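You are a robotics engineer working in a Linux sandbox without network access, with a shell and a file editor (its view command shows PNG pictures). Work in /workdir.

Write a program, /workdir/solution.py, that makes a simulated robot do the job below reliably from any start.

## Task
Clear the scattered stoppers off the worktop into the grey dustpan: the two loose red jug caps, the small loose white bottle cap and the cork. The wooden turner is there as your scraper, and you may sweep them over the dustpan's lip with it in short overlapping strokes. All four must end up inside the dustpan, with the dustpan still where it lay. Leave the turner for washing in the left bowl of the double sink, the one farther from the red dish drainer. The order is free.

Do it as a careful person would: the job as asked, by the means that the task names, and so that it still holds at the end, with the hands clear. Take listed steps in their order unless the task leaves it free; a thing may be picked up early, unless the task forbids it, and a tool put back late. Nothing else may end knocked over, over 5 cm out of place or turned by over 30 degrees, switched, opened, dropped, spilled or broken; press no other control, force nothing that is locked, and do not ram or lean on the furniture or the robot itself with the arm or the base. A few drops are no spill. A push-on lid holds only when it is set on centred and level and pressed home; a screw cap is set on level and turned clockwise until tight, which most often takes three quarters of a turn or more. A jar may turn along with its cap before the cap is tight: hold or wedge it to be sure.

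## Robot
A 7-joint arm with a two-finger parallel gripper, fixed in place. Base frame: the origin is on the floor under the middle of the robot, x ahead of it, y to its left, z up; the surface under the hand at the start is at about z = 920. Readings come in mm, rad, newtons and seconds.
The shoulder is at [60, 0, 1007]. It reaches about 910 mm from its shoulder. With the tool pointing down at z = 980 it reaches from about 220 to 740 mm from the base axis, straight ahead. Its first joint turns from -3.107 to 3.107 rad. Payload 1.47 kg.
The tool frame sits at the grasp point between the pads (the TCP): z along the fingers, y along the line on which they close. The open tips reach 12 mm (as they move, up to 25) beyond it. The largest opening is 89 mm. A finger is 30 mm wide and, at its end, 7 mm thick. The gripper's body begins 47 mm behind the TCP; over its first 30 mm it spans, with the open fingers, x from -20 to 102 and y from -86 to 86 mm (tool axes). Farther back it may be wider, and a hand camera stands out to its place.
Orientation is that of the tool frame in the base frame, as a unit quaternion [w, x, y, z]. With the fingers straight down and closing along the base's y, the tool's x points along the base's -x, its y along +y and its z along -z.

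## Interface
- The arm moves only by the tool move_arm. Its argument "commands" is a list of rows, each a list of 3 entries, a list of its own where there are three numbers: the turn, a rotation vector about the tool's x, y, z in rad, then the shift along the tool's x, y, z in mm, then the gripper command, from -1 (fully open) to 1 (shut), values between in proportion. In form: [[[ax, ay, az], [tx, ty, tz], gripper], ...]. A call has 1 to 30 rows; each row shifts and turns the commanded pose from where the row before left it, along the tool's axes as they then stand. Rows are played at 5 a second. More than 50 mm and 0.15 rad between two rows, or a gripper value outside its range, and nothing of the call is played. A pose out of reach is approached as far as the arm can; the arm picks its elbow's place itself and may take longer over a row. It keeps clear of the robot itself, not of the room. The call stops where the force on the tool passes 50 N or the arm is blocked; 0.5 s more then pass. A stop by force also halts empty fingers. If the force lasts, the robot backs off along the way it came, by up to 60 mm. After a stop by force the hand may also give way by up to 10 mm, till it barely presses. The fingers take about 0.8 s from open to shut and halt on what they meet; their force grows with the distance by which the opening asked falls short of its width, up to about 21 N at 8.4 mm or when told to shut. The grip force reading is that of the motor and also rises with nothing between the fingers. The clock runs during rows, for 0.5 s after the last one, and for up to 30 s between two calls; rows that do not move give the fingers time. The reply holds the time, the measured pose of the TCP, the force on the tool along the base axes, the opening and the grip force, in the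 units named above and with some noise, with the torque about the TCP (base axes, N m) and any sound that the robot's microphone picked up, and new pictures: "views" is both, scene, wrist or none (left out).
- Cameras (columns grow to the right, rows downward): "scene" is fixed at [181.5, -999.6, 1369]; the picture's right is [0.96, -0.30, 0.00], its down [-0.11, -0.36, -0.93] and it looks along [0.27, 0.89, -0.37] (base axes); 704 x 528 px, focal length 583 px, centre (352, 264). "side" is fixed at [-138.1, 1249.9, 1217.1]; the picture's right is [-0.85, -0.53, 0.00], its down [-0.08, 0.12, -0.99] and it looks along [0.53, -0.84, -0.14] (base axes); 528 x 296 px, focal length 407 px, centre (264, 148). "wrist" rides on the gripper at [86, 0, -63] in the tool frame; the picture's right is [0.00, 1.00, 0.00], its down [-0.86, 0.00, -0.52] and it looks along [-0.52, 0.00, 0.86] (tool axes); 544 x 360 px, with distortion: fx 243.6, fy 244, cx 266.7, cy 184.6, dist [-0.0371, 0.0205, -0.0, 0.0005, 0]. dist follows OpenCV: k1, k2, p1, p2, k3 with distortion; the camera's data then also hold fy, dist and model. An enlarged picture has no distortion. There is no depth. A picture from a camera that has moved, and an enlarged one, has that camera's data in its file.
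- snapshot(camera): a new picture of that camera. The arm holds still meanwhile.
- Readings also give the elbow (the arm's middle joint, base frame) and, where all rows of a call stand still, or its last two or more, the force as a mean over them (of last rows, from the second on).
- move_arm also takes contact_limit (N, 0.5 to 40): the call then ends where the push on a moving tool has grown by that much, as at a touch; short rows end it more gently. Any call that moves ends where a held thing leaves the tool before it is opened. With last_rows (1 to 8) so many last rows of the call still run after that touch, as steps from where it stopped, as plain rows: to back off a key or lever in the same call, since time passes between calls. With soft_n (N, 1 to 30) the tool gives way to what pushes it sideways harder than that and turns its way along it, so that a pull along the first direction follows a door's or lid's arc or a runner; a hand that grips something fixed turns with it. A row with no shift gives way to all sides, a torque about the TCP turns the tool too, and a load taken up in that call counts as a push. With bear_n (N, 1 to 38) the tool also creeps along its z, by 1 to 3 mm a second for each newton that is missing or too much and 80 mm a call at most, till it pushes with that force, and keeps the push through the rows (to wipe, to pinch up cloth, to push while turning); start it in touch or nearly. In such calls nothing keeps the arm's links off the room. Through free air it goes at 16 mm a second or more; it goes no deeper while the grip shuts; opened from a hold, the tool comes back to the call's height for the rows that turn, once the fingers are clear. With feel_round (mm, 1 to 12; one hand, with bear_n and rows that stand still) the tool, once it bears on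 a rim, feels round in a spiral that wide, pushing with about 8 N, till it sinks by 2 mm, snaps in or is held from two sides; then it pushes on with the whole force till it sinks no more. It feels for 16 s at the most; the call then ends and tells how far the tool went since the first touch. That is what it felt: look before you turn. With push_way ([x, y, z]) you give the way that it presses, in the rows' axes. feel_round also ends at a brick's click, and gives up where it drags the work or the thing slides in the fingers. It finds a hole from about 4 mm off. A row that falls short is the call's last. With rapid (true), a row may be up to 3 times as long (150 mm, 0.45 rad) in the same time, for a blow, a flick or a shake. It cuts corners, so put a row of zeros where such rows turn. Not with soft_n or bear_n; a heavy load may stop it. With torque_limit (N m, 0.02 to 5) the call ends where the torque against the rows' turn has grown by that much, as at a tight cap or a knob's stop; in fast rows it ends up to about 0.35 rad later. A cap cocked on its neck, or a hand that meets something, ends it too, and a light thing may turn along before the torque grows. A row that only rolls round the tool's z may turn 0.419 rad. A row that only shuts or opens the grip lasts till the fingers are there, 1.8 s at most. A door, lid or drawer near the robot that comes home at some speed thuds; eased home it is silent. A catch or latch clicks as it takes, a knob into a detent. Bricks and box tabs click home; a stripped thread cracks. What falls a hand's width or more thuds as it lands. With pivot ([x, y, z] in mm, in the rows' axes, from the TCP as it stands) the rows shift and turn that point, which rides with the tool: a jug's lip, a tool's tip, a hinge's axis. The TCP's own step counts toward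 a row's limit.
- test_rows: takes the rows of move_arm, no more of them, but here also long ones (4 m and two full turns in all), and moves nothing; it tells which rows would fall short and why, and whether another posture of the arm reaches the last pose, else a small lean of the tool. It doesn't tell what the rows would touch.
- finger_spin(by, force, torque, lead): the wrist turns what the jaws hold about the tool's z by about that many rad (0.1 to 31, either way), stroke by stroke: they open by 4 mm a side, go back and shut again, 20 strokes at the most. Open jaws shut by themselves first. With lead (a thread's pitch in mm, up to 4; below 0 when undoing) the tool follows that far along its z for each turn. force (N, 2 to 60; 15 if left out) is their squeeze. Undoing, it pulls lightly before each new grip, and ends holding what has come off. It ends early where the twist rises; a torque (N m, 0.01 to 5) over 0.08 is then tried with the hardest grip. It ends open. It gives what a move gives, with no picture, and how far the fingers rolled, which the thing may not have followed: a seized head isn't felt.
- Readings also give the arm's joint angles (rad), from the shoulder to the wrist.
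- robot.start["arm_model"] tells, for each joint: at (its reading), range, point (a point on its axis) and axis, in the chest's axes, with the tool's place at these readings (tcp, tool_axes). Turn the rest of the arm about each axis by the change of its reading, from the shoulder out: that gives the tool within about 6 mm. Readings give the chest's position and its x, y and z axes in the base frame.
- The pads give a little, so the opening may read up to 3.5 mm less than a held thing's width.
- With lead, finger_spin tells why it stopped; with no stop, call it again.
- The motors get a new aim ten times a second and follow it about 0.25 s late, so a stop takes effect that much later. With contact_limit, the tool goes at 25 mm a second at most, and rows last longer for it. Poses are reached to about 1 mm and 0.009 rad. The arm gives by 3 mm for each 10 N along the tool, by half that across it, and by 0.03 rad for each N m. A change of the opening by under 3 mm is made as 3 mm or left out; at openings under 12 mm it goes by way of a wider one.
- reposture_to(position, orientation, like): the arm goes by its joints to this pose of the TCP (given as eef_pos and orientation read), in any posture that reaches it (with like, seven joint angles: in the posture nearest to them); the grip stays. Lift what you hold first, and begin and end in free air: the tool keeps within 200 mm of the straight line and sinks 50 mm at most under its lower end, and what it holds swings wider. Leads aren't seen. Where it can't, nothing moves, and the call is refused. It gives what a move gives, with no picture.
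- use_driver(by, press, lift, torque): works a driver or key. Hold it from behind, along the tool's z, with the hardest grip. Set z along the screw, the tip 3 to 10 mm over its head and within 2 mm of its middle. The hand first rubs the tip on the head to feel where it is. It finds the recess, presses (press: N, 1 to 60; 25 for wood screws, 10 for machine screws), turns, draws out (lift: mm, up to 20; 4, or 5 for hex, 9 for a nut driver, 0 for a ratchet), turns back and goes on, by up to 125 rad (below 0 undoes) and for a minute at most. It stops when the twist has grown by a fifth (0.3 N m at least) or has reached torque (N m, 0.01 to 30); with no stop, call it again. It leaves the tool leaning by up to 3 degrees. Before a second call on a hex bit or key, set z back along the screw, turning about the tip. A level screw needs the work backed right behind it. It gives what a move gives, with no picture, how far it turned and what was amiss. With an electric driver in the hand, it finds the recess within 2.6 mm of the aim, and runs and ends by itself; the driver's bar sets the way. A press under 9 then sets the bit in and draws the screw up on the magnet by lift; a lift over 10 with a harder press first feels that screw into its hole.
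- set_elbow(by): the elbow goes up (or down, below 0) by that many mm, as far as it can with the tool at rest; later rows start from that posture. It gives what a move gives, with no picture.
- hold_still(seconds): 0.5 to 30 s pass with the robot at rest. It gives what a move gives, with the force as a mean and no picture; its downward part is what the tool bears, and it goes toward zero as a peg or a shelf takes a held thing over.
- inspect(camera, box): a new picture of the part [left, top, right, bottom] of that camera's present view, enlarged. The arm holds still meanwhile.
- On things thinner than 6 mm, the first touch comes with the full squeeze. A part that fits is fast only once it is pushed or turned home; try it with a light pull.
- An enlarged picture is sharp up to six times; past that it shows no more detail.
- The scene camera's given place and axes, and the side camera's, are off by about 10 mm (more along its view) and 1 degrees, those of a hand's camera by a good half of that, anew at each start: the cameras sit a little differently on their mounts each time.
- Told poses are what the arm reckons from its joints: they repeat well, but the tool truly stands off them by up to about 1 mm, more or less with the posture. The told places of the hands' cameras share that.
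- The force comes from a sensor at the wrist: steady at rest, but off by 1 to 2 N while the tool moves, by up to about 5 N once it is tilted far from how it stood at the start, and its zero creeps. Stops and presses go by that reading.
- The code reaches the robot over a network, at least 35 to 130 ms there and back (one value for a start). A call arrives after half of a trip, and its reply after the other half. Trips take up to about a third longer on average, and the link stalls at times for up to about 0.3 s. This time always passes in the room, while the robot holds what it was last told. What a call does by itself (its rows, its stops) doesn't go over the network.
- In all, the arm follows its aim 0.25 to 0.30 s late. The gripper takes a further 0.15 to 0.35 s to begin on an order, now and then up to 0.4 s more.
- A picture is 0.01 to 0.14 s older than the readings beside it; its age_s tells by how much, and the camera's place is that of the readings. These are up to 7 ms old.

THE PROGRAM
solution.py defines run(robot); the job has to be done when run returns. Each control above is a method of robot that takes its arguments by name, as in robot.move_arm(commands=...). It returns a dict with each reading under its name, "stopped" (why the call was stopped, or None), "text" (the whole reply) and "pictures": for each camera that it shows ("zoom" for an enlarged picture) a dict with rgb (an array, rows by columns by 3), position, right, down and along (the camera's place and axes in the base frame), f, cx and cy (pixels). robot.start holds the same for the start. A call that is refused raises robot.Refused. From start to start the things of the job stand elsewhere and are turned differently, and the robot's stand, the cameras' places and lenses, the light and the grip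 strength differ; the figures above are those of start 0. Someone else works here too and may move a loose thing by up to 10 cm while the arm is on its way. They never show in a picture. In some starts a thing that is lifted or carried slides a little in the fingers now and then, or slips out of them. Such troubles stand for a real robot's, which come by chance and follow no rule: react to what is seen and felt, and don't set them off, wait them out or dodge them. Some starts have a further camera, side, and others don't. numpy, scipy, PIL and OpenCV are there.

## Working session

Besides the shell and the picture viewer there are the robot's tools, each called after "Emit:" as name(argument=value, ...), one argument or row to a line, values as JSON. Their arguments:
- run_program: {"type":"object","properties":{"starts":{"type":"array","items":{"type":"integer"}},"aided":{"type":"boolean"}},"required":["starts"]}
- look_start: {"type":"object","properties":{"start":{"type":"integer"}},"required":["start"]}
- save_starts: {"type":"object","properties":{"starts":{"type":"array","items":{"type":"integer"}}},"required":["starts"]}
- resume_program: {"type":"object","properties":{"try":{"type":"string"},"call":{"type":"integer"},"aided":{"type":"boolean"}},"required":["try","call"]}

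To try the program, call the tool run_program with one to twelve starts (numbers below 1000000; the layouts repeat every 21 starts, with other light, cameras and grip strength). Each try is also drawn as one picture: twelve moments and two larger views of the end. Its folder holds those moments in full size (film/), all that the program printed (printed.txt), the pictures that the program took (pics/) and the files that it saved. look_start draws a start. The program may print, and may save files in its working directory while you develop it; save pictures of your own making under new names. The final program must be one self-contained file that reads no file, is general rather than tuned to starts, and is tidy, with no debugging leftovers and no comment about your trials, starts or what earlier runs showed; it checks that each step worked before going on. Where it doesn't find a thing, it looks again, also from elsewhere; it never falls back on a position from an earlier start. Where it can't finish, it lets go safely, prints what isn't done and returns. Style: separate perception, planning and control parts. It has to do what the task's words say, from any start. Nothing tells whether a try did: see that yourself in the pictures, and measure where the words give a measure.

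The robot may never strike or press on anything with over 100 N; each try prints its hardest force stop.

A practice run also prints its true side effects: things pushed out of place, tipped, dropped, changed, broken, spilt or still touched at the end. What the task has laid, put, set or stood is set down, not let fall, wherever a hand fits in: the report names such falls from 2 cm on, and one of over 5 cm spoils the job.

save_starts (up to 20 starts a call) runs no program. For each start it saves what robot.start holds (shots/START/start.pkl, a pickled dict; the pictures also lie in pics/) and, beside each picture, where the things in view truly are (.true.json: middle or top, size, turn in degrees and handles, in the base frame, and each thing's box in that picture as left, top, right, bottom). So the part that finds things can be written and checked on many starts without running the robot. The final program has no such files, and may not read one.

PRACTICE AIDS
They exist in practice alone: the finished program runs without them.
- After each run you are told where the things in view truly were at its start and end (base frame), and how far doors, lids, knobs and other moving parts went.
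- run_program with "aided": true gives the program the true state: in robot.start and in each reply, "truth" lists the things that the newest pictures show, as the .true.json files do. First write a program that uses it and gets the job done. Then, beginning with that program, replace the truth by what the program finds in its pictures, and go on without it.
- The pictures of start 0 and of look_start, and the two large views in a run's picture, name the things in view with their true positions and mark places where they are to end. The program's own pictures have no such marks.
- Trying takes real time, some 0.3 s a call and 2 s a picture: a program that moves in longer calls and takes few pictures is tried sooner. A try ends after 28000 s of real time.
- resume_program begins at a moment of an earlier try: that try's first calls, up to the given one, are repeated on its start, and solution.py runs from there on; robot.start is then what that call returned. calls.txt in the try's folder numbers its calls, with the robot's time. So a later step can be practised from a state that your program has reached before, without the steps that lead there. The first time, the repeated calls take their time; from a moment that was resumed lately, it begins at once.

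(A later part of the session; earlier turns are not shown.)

View /workdir/runs/028_start112/film.png

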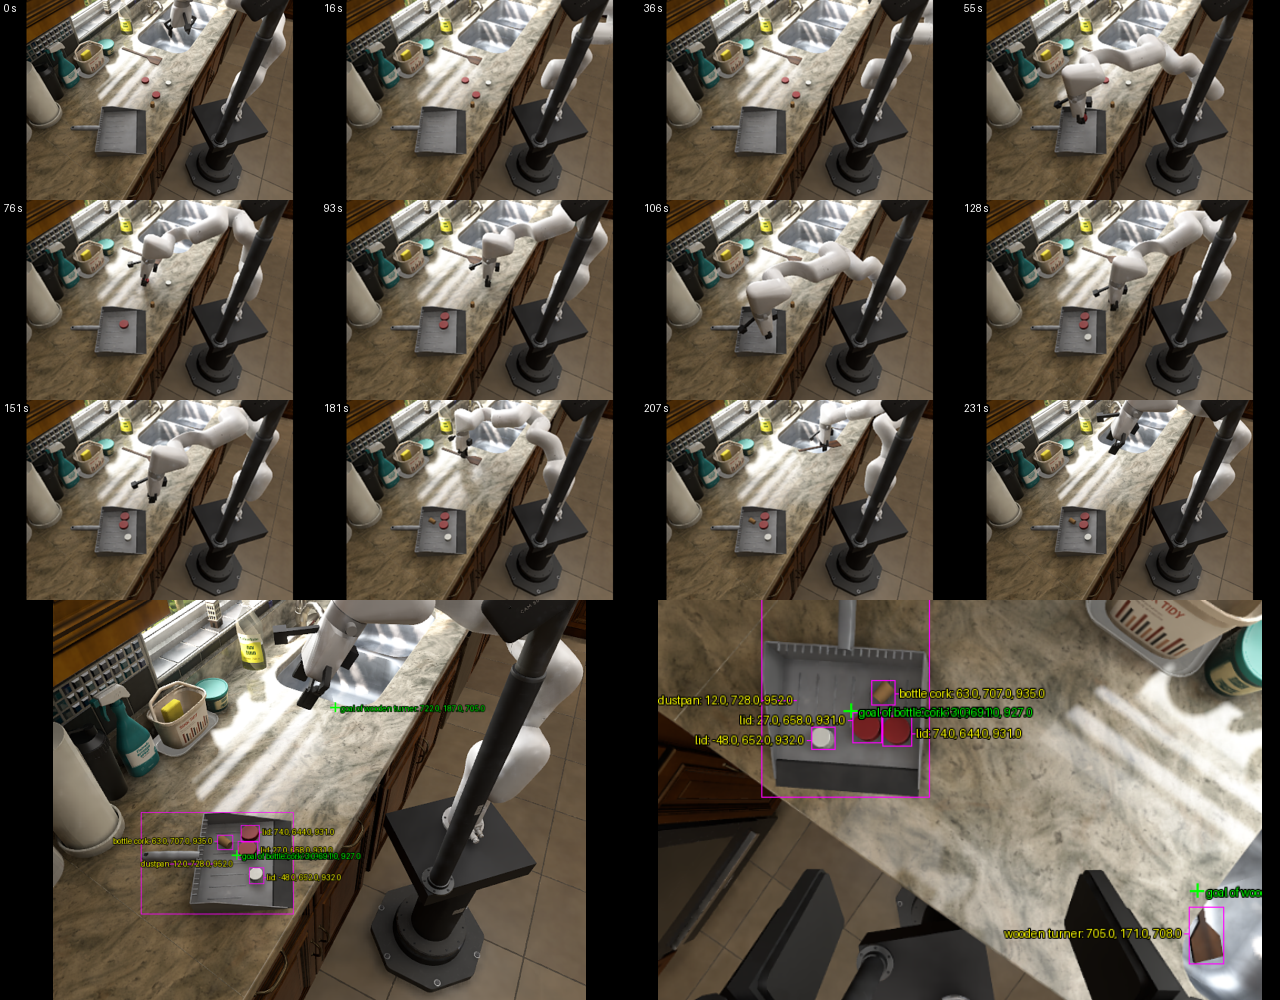

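Emit:
run_program(
  starts=[119,120,121,122,123,124,125],
)

```text
start 119: the program ran to its end; ended at 234 s after 144 calls; force stops 0; side effects: none; picture: runs/029_start119/film.png
truly, at the start (base frame, mm): lid middle [170.0, 453.0, 927.0], turned -45.0 degrees; dustpan middle [96.0, 688.0, 952.0], turned 39.0 degrees; lid middle [297.0, 481.0, 927.0], turned -45.0 degrees; lid middle [233.0, 361.0, 928.0], turned -45.0 degrees; bottle cork middle [221.0, 568.0, 935.0], turned -87.0 degrees; wooden turner middle [439.0, 316.0, 923.0], turned 127.0 degrees; left sink bowl top [722.0, 187.0, 705.0], turned -45.0 degrees
truly, at the end (base frame, mm): lid middle [155.0, 663.0, 931.0], turned -39.0 degrees; dustpan middle [96.0, 688.0, 952.0], turned 39.0 degrees; lid middle [122.0, 758.0, 931.0], turned -23.0 degrees; lid middle [179.0, 707.0, 932.0], turned -29.0 degrees; bottle cork middle [88.0, 706.0, 938.0], turned -144.0 degrees; wooden turner middle [704.0, 172.0, 708.0], turned 180.0 degrees; left sink bowl top [722.0, 187.0, 705.0], turned -45.0 degrees
truly, parts that move: tap spout turns from 0 (shut) to 80 (open) degrees: 0 at the start, 0 to 0 on the way, 0 at the end; tap lever turns from 0 (shut) to 28 (open) degrees: 0 at the start, 0 to 0 on the way, 0 at the end
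Done: the stoppers are in the dustpan and the turner is in the left sink bowl.

start 120: the program ran to its end; ended at 251 s after 143 calls; force stops 0; side effects: none; picture: runs/029_start120/film.png
truly, at the start (base frame, mm): lid middle [170.0, 453.0, 927.0], turned -45.0 degrees; dustpan middle [-13.0, 765.0, 952.0], turned 36.0 degrees; lid middle [297.0, 481.0, 927.0], turned -45.0 degrees; lid middle [233.0, 361.0, 928.0], turned -45.0 degrees; bottle cork middle [239.0, 603.0, 935.0], turned 40.0 degrees; wooden turner middle [479.0, 433.0, 923.0], turned -128.0 degrees; left sink bowl top [722.0, 187.0, 705.0], turned -45.0 degrees
truly, at the end (base frame, mm): lid middle [63.0, 772.0, 931.0], turned -32.0 degrees; dustpan middle [-13.0, 765.0, 952.0], turned 36.0 degrees; lid middle [40.0, 825.0, 931.0], turned -16.0 degrees; lid middle [4.0, 872.0, 932.0], turned -40.0 degrees; bottle cork middle [37.0, 729.0, 939.0], turned 18.0 degrees; wooden turner middle [707.0, 169.0, 708.0], turned -180.0 degrees
truly, parts that move: cutlery cupboard right drawer slides from 0 (shut) to 420 (open) mm: 0 at the start, 0 to 0 on the way, 0 at the end; spray bottle trigger turns from 0 (shut) to 20 (open) degrees: -0 at the start, -0 to -0 on the way, -0 at the end; cutlery cupboard left drawer slides from 0 (shut) to 420 (open) mm: 0 at the start, 0 to 0 on the way, 0 at the end; tap spout turns from 0 (shut) to 80 (open) degrees: 0 at the start, 0 to 0 on the way, 0 at the end; tap lever turns from 0 (shut) to 28 (open) degrees: 0 at the start, 0 to 0 on the way, 0 at the end; sink cupboard left door turns from 0 (shut) to 105 (open) degrees: 0 at the start, 0 to 0 on the way, 0 at the end
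Done: the stoppers are in the dustpan and the turner is in the left sink bowl.

start 121: the program ran to its end; ended at 255 s after 151 calls; force stops 0; side effects: none; picture: runs/029_start121/film.png
truly, at the start (base frame, mm): lid middle [170.0, 453.0, 927.0], turned -45.0 degrees; dustpan middle [13.0, 683.0, 952.0], turned -98.0 degrees; lid middle [297.0, 481.0, 927.0], turned -45.0 degrees; lid middle [233.0, 361.0, 928.0], turned -45.0 degrees; bottle cork middle [267.0, 405.0, 935.0], turned 21.0 degrees; wooden turner middle [516.0, 374.0, 923.0], turned -76.0 degrees; left sink bowl top [722.0, 186.0, 705.0], turned -45.0 degrees
truly, at the end (base frame, mm): lid middle [-32.0, 624.0, 931.0], turned -31.0 degrees; dustpan middle [13.0, 683.0, 952.0], turned -98.0 degrees; lid middle [43.0, 614.0, 931.0], turned 23.0 degrees; lid middle [-43.0, 673.0, 932.0], turned -5.0 degrees; bottle cork middle [69.0, 658.0, 939.0], turned 27.0 degrees; wooden turner middle [694.0, 157.0, 708.0], turned 0.0 degrees; left sink bowl top [722.0, 186.0, 705.0], turned -45.0 degrees
truly, parts that move: cutlery cupboard right drawer slides from 0 (shut) to 420 (open) mm: 0 at the start, 0 to 0 on the way, 0 at the end; cutlery cupboard left drawer slides from 0 (shut) to 420 (open) mm: 0 at the start, 0 to 0 on the way, 0 at the end; tap spout turns from 0 (shut) to 80 (open) degrees: 0 at the start, 0 to 0 on the way, 0 at the end; sink cupboard left door turns from 0 (shut) to 105 (open) degrees: 0 at the start, 0 to 0 on the way, 0 at the end; tap lever turns from 0 (shut) to 28 (open) degrees: 0 at the start, 0 to 0 on the way, 0 at the end
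Setback: the fingers did not get round the turner.
Setback: the turner has moved.
Done: the stoppers are in the dustpan and the turner is in the left sink bowl.

start 122: the program ran to its end; ended at 223 s after 145 calls; force stops 0; side effects: none; picture: runs/029_start122/film.png
truly, at the start (base frame, mm): lid middle [594.0, -28.0, 927.0], turned -135.0 degrees; dustpan middle [801.0, 157.0, 952.0], turned 164.0 degrees; lid middle [622.0, -155.0, 927.0], turned -135.0 degrees; lid middle [502.0, -92.0, 928.0], turned -135.0 degrees; bottle cork middle [740.0, -267.0, 935.0], turned -145.0 degrees; wooden turner middle [402.0, -219.0, 923.0], turned -97.0 degrees; left sink bowl top [328.0, -581.0, 705.0], turned -135.0 degrees
truly, at the end (base frame, mm): lid middle [712.0, 122.0, 931.0], turned -101.0 degrees; dustpan middle [801.0, 157.0, 952.0], turned 164.0 degrees; lid middle [739.0, 214.0, 931.0], turned -103.0 degrees; lid middle [763.0, 127.0, 932.0], turned -113.0 degrees; bottle cork middle [803.0, 216.0, 939.0], turned -106.0 degrees; wooden turner middle [312.0, -568.0, 708.0], turned -91.0 degrees; left sink bowl top [328.0, -581.0, 705.0], turned -135.0 degrees
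truly, parts that move: cutlery cupboard right drawer slides from 0 (shut) to 420 (open) mm: 0 at the start, 0 to 0 on the way, 0 at the end; cutlery cupboard left drawer slides from 0 (shut) to 420 (open) mm: 0 at the start, 0 to 0 on the way, 0 at the end; tap spout turns from 0 (shut) to 80 (open) degrees: 0 at the start, 0 to 0 on the way, 0 at the end
Done: the stoppers are in the dustpan and the turner is in the left sink bowl.

start 123: the program ran to its end; ended at 220 s after 135 calls; force stops 0; side effects: none; picture: runs/029_start123/film.png
truly, at the start (base frame, mm): lid middle [390.0, 250.0, 927.0], turned -90.0 degrees; dustpan middle [440.0, 506.0, 952.0], turned -122.0 degrees; lid middle [500.0, 180.0, 927.0], turned -90.0 degrees; lid middle [370.0, 140.0, 928.0], turned -90.0 degrees; bottle cork middle [668.0, 378.0, 935.0], turned 26.0 degrees; wooden turner middle [443.0, -50.0, 923.0], turned -64.0 degrees; left sink bowl top [592.0, -329.0, 705.0], turned -90.0 degrees
truly, at the end (base frame, mm): lid middle [438.0, 433.0, 931.0], turned -79.0 degrees; dustpan middle [440.0, 506.0, 952.0], turned -122.0 degrees; lid middle [373.0, 472.0, 931.0], turned -115.0 degrees; lid middle [467.0, 482.0, 931.0], turned -65.0 degrees; bottle cork middle [382.0, 524.0, 939.0], turned 71.0 degrees; wooden turner middle [570.0, -328.0, 708.0], turned -45.0 degrees
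truly, parts that move: spray bottle trigger turns from 0 (shut) to 20 (open) degrees: -0 at the start, -0 to -0 on the way, -0 at the end; cutlery cupboard right drawer slides from 0 (shut) to 420 (open) mm: 0 at the start, 0 to 0 on the way, 0 at the end; cutlery cupboard left drawer slides from 0 (shut) to 420 (open) mm: 0 at the start, 0 to 0 on the way, 0 at the end; tap spout turns from 0 (shut) to 80 (open) degrees: 0 at the start, 0 to 0 on the way, 0 at the end; tap lever turns from 0 (shut) to 28 (open) degrees: 0 at the start, 0 to 0 on the way, 0 at the end
Done: the stoppers are in the dustpan and the turner is in the left sink bowl.

start 124: the program ran to its end; ended at 216 s after 139 calls; force stops 0; side effects: none; picture: runs/029_start124/film.png
truly, at the start (base frame, mm): lid middle [440.0, 250.0, 927.0], turned -90.0 degrees; dustpan middle [465.0, 643.0, 952.0], turned -79.0 degrees; lid middle [550.0, 180.0, 927.0], turned -90.0 degrees; lid middle [420.0, 140.0, 928.0], turned -90.0 degrees; bottle cork middle [662.0, 275.0, 935.0], turned 34.0 degrees; wooden turner middle [491.0, -24.0, 923.0], turned -120.0 degrees; left sink bowl top [642.0, -329.0, 705.0], turned -90.0 degrees
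truly, at the end (base frame, mm): lid middle [424.0, 555.0, 931.0], turned -67.0 degrees; dustpan middle [465.0, 643.0, 952.0], turned -79.0 degrees; lid middle [499.0, 572.0, 931.0], turned -58.0 degrees; lid middle [432.0, 607.0, 932.0], turned -53.0 degrees; bottle cork middle [529.0, 616.0, 939.0], turned 61.0 degrees; wooden turner middle [623.0, -329.0, 708.0], turned -46.0 degrees; left sink bowl top [642.0, -329.0, 705.0], turned -90.0 degrees
truly, parts that move: cutlery cupboard right drawer slides from 0 (shut) to 420 (open) mm: 0 at the start, 0 to 0 on the way, 0 at the end; cutlery cupboard left drawer slides from 0 (shut) to 420 (open) mm: 0 at the start, 0 to 0 on the way, 0 at the end; spray bottle trigger turns from 0 (shut) to 20 (open) degrees: -0 at the start, -0 to -0 on the way, -0 at the end; tap spout turns from 0 (shut) to 80 (open) degrees: 0 at the start, 0 to 0 on the way, 0 at the end; tap lever turns from 0 (shut) to 28 (open) degrees: 0 at the start, 0 to 0 on the way, 0 at the end
Done: the stoppers are in the dustpan and the turner is in the left sink bowl.

start 125: the program ran to its end; ended at 224 s after 147 calls; force stops 0; side effects: none; picture: runs/029_start125/film.png
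truly, at the start (base frame, mm): lid middle [523.0, -99.0, 927.0], turned -135.0 degrees; dustpan middle [780.0, 76.0, 952.0], turned 119.0 degrees; lid middle [552.0, -226.0, 927.0], turned -135.0 degrees; lid middle [431.0, -163.0, 928.0], turned -135.0 degrees; bottle cork middle [530.0, -168.0, 935.0], turned 60.0 degrees; wooden turner middle [312.0, -325.0, 923.0], turned -131.0 degrees
truly, at the end (base frame, mm): lid middle [717.0, 117.0, 931.0], turned -83.0 degrees; dustpan middle [780.0, 76.0, 952.0], turned 119.0 degrees; lid middle [762.0, 154.0, 931.0], turned -84.0 degrees; lid middle [724.0, 66.0, 932.0], turned 175.0 degrees; bottle cork middle [812.0, 141.0, 939.0], turned 70.0 degrees; wooden turner middle [257.0, -622.0, 708.0], turned -90.0 degrees
truly, parts that move: cutlery cupboard right drawer slides from 0 (shut) to 420 (open) mm: 0 at the start, 0 to 0 on the way, 0 at the end; cutlery cupboard left drawer slides from 0 (shut) to 420 (open) mm: 0 at the start, 0 to 0 on the way, 0 at the end; spray bottle trigger turns from 0 (shut) to 20 (open) degrees: -0 at the start, -0 to -0 on the way, -0 at the end; tap spout turns from 0 (shut) to 80 (open) degrees: 0 at the start, 0 to 0 on the way, 0 at the end
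Done: the stoppers are in the dustpan and the turner is in the left sink bowl.
```

```bash
cd /workdir && ls runs/028_start112 && cat > chk21.py <<'EOF'
import numpy as np
# start: pan (x,y,yaw), stoppers at the end, turner end, bowl
D={
105:((450,680,-76),[(429,609,931),(503,627,931),(397,661,931),(488,685,938)],(625,-358,708),(642,-379)),
106:((15,728,30),[(82,770,931),(100,713,931),(46,683,931),(53,817,939)],(687,226,708),(687,222)),
107:((517,556,152),[(432,538,931),(467,582,931),(483,510,931),(486,640,939)],(602,-377,708),(642,-379)),
108:((775,156,-147),[(700,153,931),(721,98,931),(729,196,932),(772,110,939)],(256,-621,708),(257,-651)),
109:((476,460,-25),[(520,397,931),(544,448,931),(466,400,932),(497,492,938)],(570,-382,708),(592,-379)),
110:((27,718,141),[(-53,708,931),(-7,766,931),(-8,812,932),(-17,678,938)],(691,184,708),(722,187)),
111:((89,770,-44),[(93,661,931),(123,711,931),(162,753,932),(61,716,939)],(692,182,708),(722,187)),
112:((12,728,-104),[(27,658,931),(74,644,931),(-48,652,932),(63,707,935)],(705,171,708),(722,187)),
113:((466,490,-178),[(399,527,931),(401,450,931),(446,545,932),(449,432,939)],(622,-360,708),(642,-379)),
114:((339,559,90),[(301,615,931),(376,578,931),(377,637,932),(300,567,938)],(572,-329,708),(592,-329)),
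115:((424,518,91),[(386,573,931),(463,525,930),(463,584,932),(500,598,939)],(604,-358,708),(642,-379)),
116:((834,126,53),[(830,215,931),(898,178,931),(799,174,932),(853,151,939)],(258,-621,708),(257,-651)),
117:((451,533,124),[(382,570,931),(416,515,930),(441,607,932),(485,582,939)],(573,-325,708),(592,-329)),
118:((-29,705,-46),[(-11,632,931),(37,664,931),(40,715,932),(-57,654,939)],(693,160,708),(722,187)),
119:((96,688,39),[(155,663,931),(122,758,931),(179,707,932),(88,706,938)],(704,172,708),(722,187)),
120:((-13,765,36),[(63,772,931),(40,825,931),(4,872,932),(37,729,939)],(707,169,708),(722,187)),
121:((13,683,-98),[(-32,624,931),(43,614,931),(-43,673,932),(69,658,939)],(694,157,708),(722,186)),
122:((801,157,164),[(712,122,931),(739,214,931),(763,127,932),(803,216,939)],(312,-568,708),(328,-581)),
123:((440,506,-122),[(438,433,931),(373,472,931),(467,482,931),(382,524,939)],(570,-328,708),(592,-329)),
124:((465,643,-79),[(424,555,931),(499,572,931),(432,607,932),(529,616,939)],(623,-329,708),(642,-329)),
125:((780,76,119),[(717,117,931),(762,154,931),(724,66,932),(812,141,939)],(257,-622,708),(257,-651)),
}
for s,(p,st,t,b) in D.items():
    a=np.radians(p[2]);R=np.array([[np.cos(a),-np.sin(a)],[np.sin(a),np.cos(a)]])
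    L=(np.array(st)[:,:2]-p[:2])@R; r=np.array([22.3,22.3,16,15])
    m=np.min([124-L[:,0]-r,L[:,0]+44-r,119-abs(L[:,1])-r])
    print(s,'least margin to pan floor edge %.0f mm'%m,'| turner %.0f mm from bowl middle, z %d'%(np.hypot(t[0]-b[0],t[1]-b[1]),t[2]))
EOF
python chk21.py; for s in 028_start112 028_start117 027_start110 028_start118 029_start121; do echo == $s; cat runs/$s/printed.txt; done
```

```text
calls.txt
film
film.png
pics
printed.txt
solution.py
105 least margin to pan floor edge 33 mm | turner 27 mm from bowl middle, z 708
106 least margin to pan floor edge 23 mm | turner 4 mm from bowl middle, z 708
107 least margin to pan floor edge 35 mm | turner 40 mm from bowl middle, z 708
108 least margin to pan floor edge 25 mm | turner 30 mm from bowl middle, z 708
109 least margin to pan floor edge 35 mm | turner 22 mm from bowl middle, z 708
110 least margin to pan floor edge 22 mm | turner 31 mm from bowl middle, z 708
111 least margin to pan floor edge 21 mm | turner 30 mm from bowl middle, z 708
112 least margin to pan floor edge 16 mm | turner 23 mm from bowl middle, z 708
113 least margin to pan floor edge 35 mm | turner 28 mm from bowl middle, z 708
114 least margin to pan floor edge 30 mm | turner 20 mm from bowl middle, z 708
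115 least margin to pan floor edge 27 mm | turner 43 mm from bowl middle, z 708
116 least margin to pan floor edge 22 mm | turner 30 mm from bowl middle, z 708
117 least margin to pan floor edge 26 mm | turner 19 mm from bowl middle, z 708
118 least margin to pan floor edge 26 mm | turner 40 mm from bowl middle, z 708
119 least margin to pan floor edge 32 mm | turner 23 mm from bowl middle, z 708
120 least margin to pan floor edge 24 mm | turner 23 mm from bowl middle, z 708
121 least margin to pan floor edge 37 mm | turner 40 mm from bowl middle, z 708
122 least margin to pan floor edge 26 mm | turner 21 mm from bowl middle, z 708
123 least margin to pan floor edge 34 mm | turner 22 mm from bowl middle, z 708
124 least margin to pan floor edge 23 mm | turner 19 mm from bowl middle, z 708
125 least margin to pan floor edge 25 mm | turner 29 mm from bowl middle, z 708
== 028_start112
Setback: the arm did not get through: the held thing left the tool; the commanded pose is now the measured one.
Setback: the red cap slipped out of the fingers.
Setback: the arm did not get through: the held thing left the tool; the commanded pose is now the measured one.
Setback: the cork slipped out of the fingers.
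Done: the stoppers are in the dustpan and the turner is in the left sink bowl.
== 028_start117
Setback: the white cap slipped out of the fingers.
Setback: the fingers did not get round the cork.
Setback: the cork has moved.
Done: the stoppers are in the dustpan and the turner is in the left sink bowl.
== 027_start110
Setback: the red cap slipped out of the fingers.
Done: the stoppers are in the dustpan and the turner is in the left sink bowl.
== 028_start118
Setback: the fingers did not get round the turner.
Setback: the turner has moved.
Done: the stoppers are in the dustpan and the turner is in the left sink bowl.
== 029_start121
Setback: the fingers did not get round the turner.
Setback: the turner has moved.
Done: the stoppers are in the dustpan and the turner is in the left sink bowl.
```

```bash
cd /workdir && cat src/*.py | diff - solution.py && echo clean; grep -nE "open\(|pickle|truth|imwrite|\.save\(|debug|start [0-9]" solution.py; python -m pyflakes solution.py 2>&1 | head; head -c 1500 runs/028_start112/calls.txt; grep -n "left the tool" -B2 -A3 runs/028_start112/calls.txt | cut -c1-220
```

```text
clean
python3.13: No module named pyflakes
1 2.2 s reposture_to
2 4.3 s reposture_to
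3 4.4 s snapshot
4 6.0 s reposture_to
5 6.1 s snapshot
6 7.8 s reposture_to
7 7.9 s snapshot
8 9.4 s reposture_to
9 9.5 s snapshot
10 11.1 s reposture_to
11 11.2 s snapshot
12 12.9 s reposture_to
13 13.0 s snapshot
14 14.6 s reposture_to
15 14.6 s snapshot
16 16.3 s reposture_to
17 16.4 s snapshot
18 18.0 s reposture_to
19 18.1 s snapshot
20 19.8 s reposture_to
21 19.9 s snapshot
22 21.5 s reposture_to
23 21.6 s snapshot
24 35.7 s reposture_to
25 37.5 s reposture_to
26 40.0 s reposture_to
27 40.1 s snapshot
28 42.2 s move_arm
29 43.5 s move_arm
30 45.0 s move_arm
31 48.0 s move_arm
32 48.8 s move_arm
33 50.8 s move_arm
34 52.0 s move_arm
35 52.8 s move_arm
36 55.0 s reposture_to
37 55.1 s snapshot
38 57.6 s move_arm
39 59.9 s move_arm
40 61.8 s move_arm
41 63.3 s move_arm
42 64.6 s move_arm
43 65.8 s move_arm
44 65.9 s snapshot
45 68.1 s reposture_to
46 68.2 s snapshot
47 69.8 s move_arm
48 71.0 s move_arm
49 72.6 s move_arm
50 75.6 s move_arm
51 76.4 s move_arm
52 78.3 s move_arm
53 79.6 s move_arm
54 80.4 s move_arm
55 82.4 s reposture_to
56 83.2 s move_arm
57 85.0 s move_arm
58 85.1 s snapshot
59 87.3 s reposture_to
60 87.4 s snapshot
61 88.9 s reposture_to
62 90.4 s move_arm
63 91.6 s move_arm
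64 93.3 s move_arm
65 96.0 s move_arm
66 96.8 s move_arm
67 98.8 s move_arm
68 100.0 s move_arm
69 100.8 s move_arm
70 103.3 s reposture_to
71 105.7 s reposture_to
72 105.8 s snapshot
73 108.4 s reposture_to
74 109.2 s move_arm
75 110.8 s mo
```

```bash
cd /workdir && ls runs/028_start112/pics | grep png | tr '\n' ' '; echo; sed -n 84,120p runs/028_start112/calls.txt | tr '\n' ';'
```

```text
000_scene.png 000_side.png 000_wrist.png 003_wrist.png 006_wrist.png 008_wrist.png 010_wrist.png 013_wrist.png 015_wrist.png 017_wrist.png 020_wrist.png 022_wrist.png 024_wrist.png 027_wrist.png 032_wrist.png 045_wrist.png 053_wrist.png 056_wrist.png 070_wrist.png 072_wrist.png 088_wrist.png 097_wrist.png 100_wrist.png 114_wrist.png 116_wrist.png 118_wrist.png 130_wrist.png 139_wrist.png 142_wrist.png 148_wrist.png 157_wrist.png 164_wrist.png 174_wrist.png 177_wrist.png 
84 122.5 s move_arm;85 124.8 s move_arm;86 127.7 s move_arm;87 128.5 s move_arm;88 130.3 s move_arm;89 131.6 s move_arm;90 132.4 s move_arm;91 134.2 s reposture_to;92 135.0 s move_arm;93 136.8 s move_arm;94 136.9 s snapshot;95 138.6 s reposture_to;96 138.6 s snapshot;97 140.1 s reposture_to;98 140.2 s snapshot;99 141.8 s move_arm;100 143.2 s move_arm;101 144.7 s move_arm;102 147.3 s move_arm;103 148.1 s move_arm;104 150.2 s move_arm;105 151.4 s move_arm;106 152.2 s move_arm;107 154.8 s reposture_to;108 154.9 s snapshot;109 157.7 s reposture_to;110 158.7 s move_arm;111 161.1 s move_arm;112 163.1 s move_arm;113 164.4 s move_arm;114 166.0 s move_arm;115 167.6 s move_arm;116 167.7 s snapshot;117 170.4 s reposture_to;118 170.5 s snapshot;119 173.2 s move_arm;120 174.4 s move_arm;
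```

View /workdir/runs/029_start125/film.png

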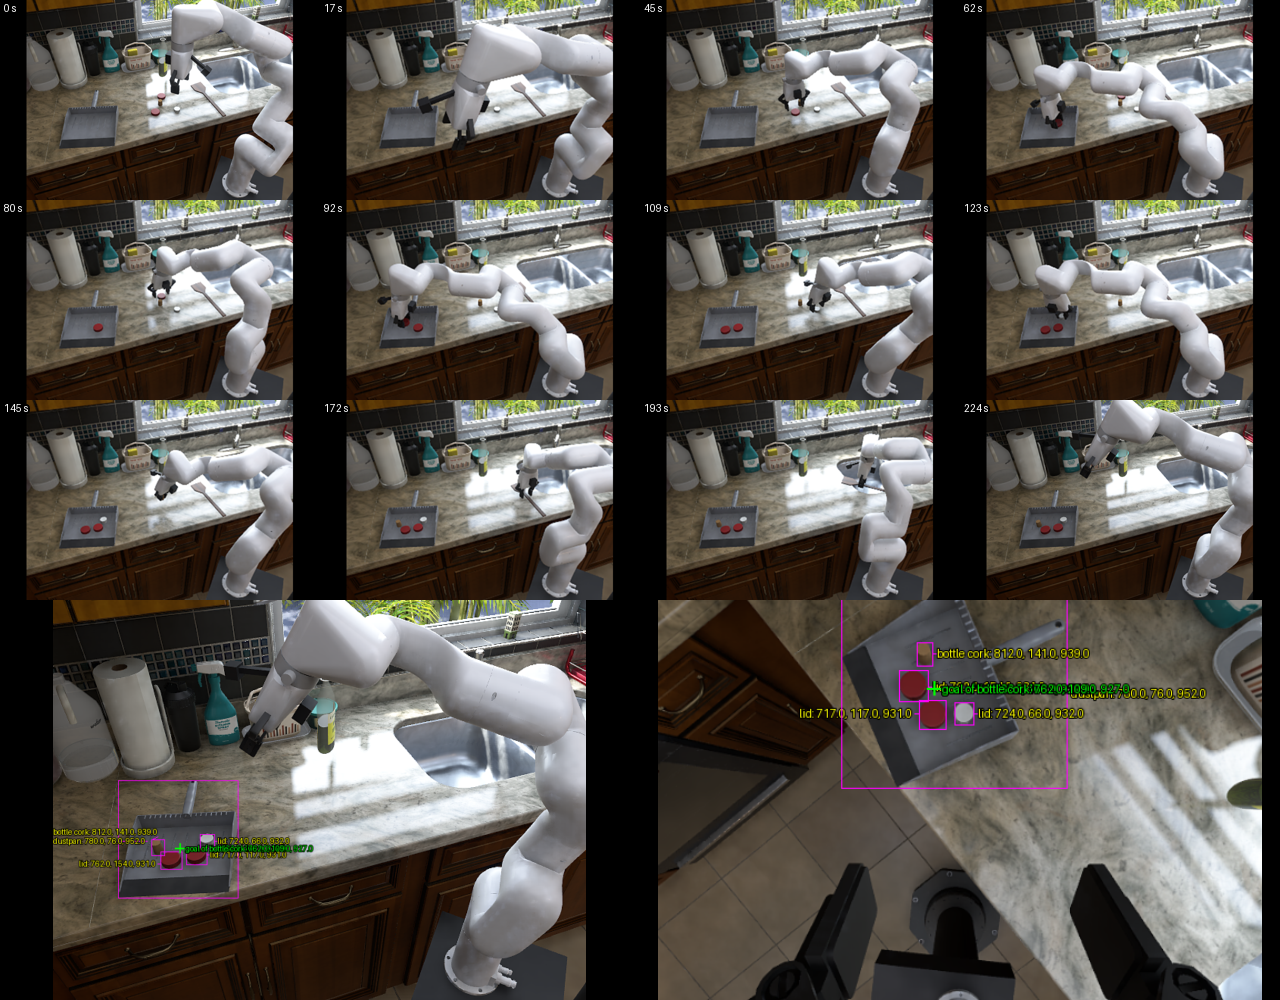

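```bash
cd /workdir && python -c "
from PIL import Image
ims=[Image.open(f'runs/028_start112/pics/{n}_wrist.png').convert('RGB') for n in ('070','072','114','116')]
W,H=ims[0].size
m=Image.new('RGB',(2*W,2*H))
for i,im in enumerate(ims): m.paste(im,((i%2)*W,(i//2)*H))
m.save('v/slip112.png')"
```

```text
(no output)
```

View /workdir/v/slip112.png

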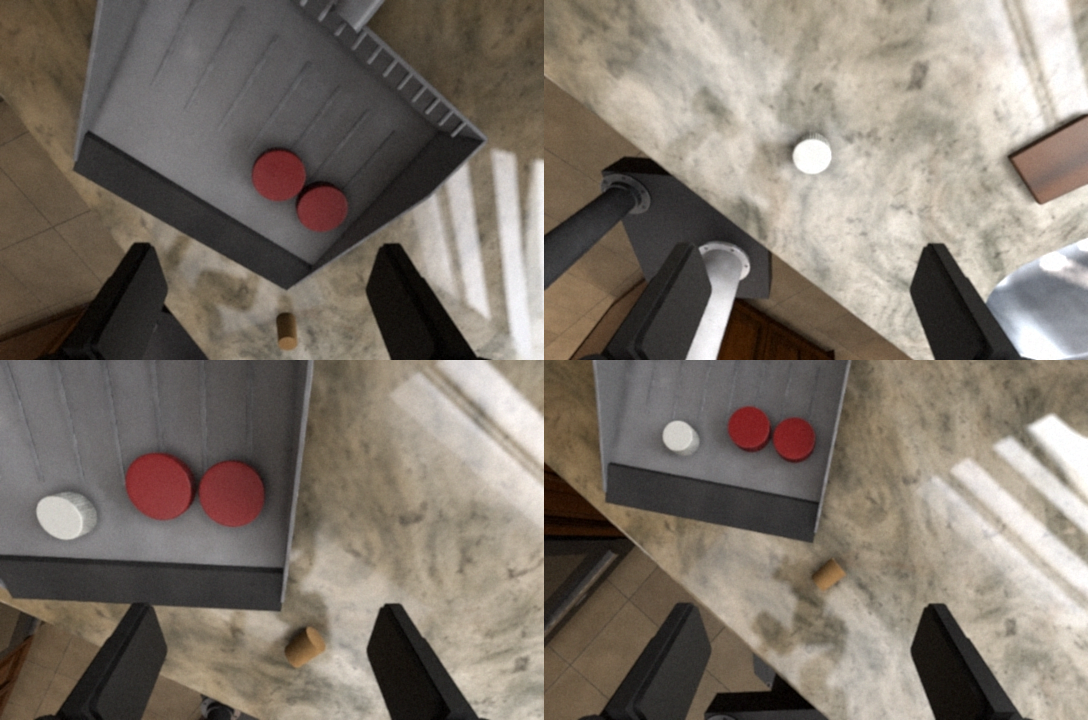

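```bash
cd /workdir && python -c "
from PIL import Image, ImageDraw
import glob
rows=[]
for r in ('027_start110','028_start117'):
    fs=sorted(glob.glob(f'runs/{r}/pics/*_wrist.png'))[12:30]
    rows.append(fs)
w,h=240,159
m=Image.new('RGB',(6*w,6*h+10))
for k,fs in enumerate(rows):
    for i,f in enumerate(fs):
        im=Image.open(f).convert('RGB').resize((w,h)); ImageDraw.Draw(im).text((3,3),f.split('/')[1][-3:]+' '+f.split('/')[-1][:3],fill='yellow')
        m.paste(im,((i%6)*w,(3*k+i//6)*h+10*k))
m.save('v/slips.png')"
```

```text
(no output)
```

View /workdir/v/slips.png

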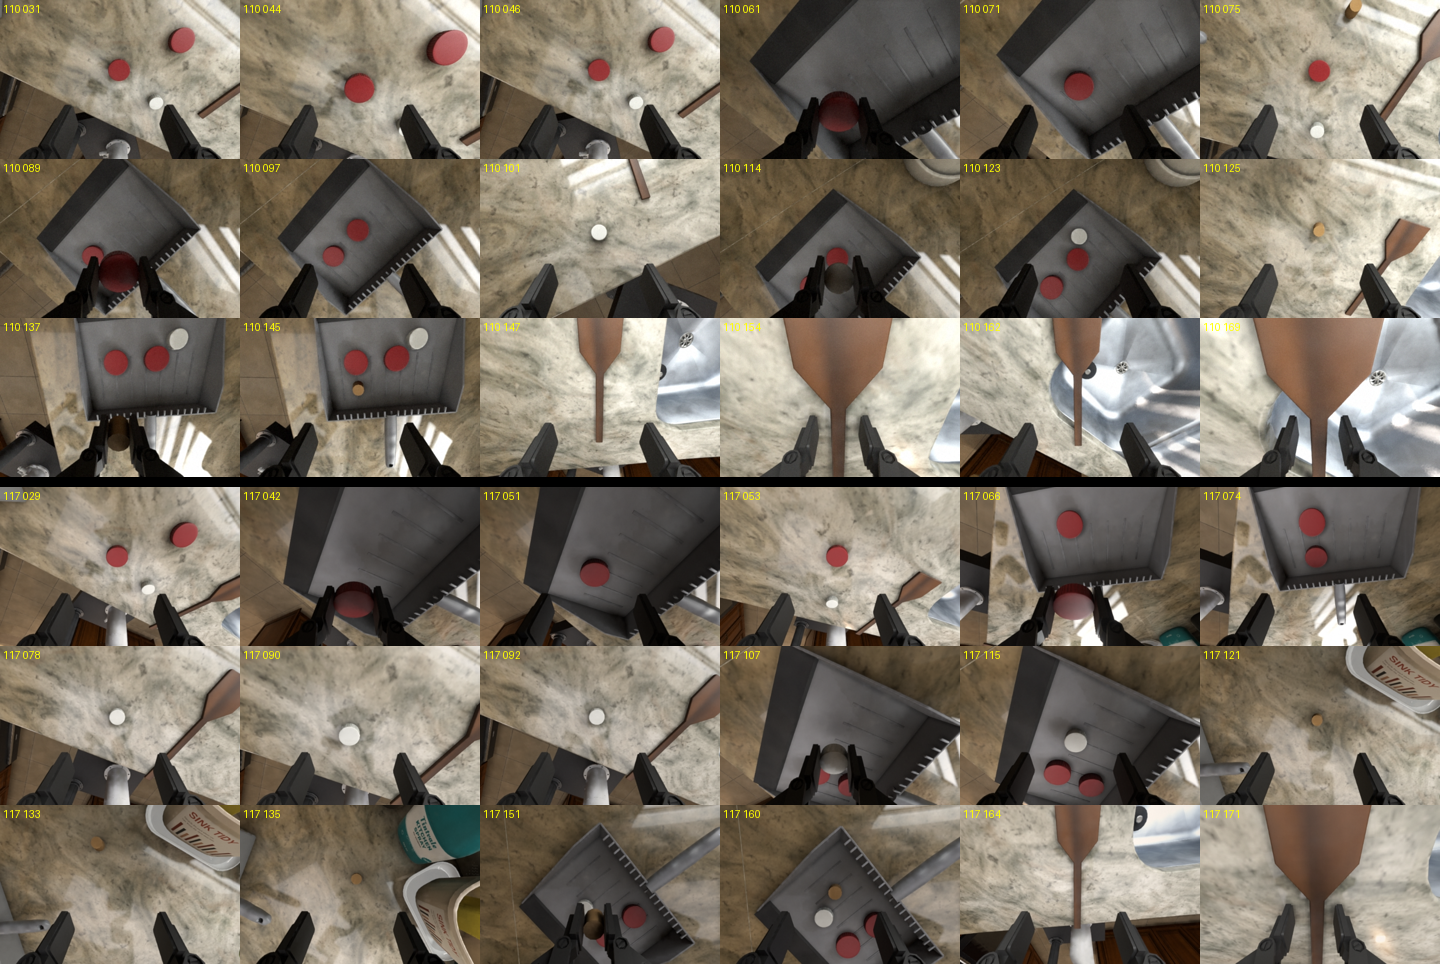

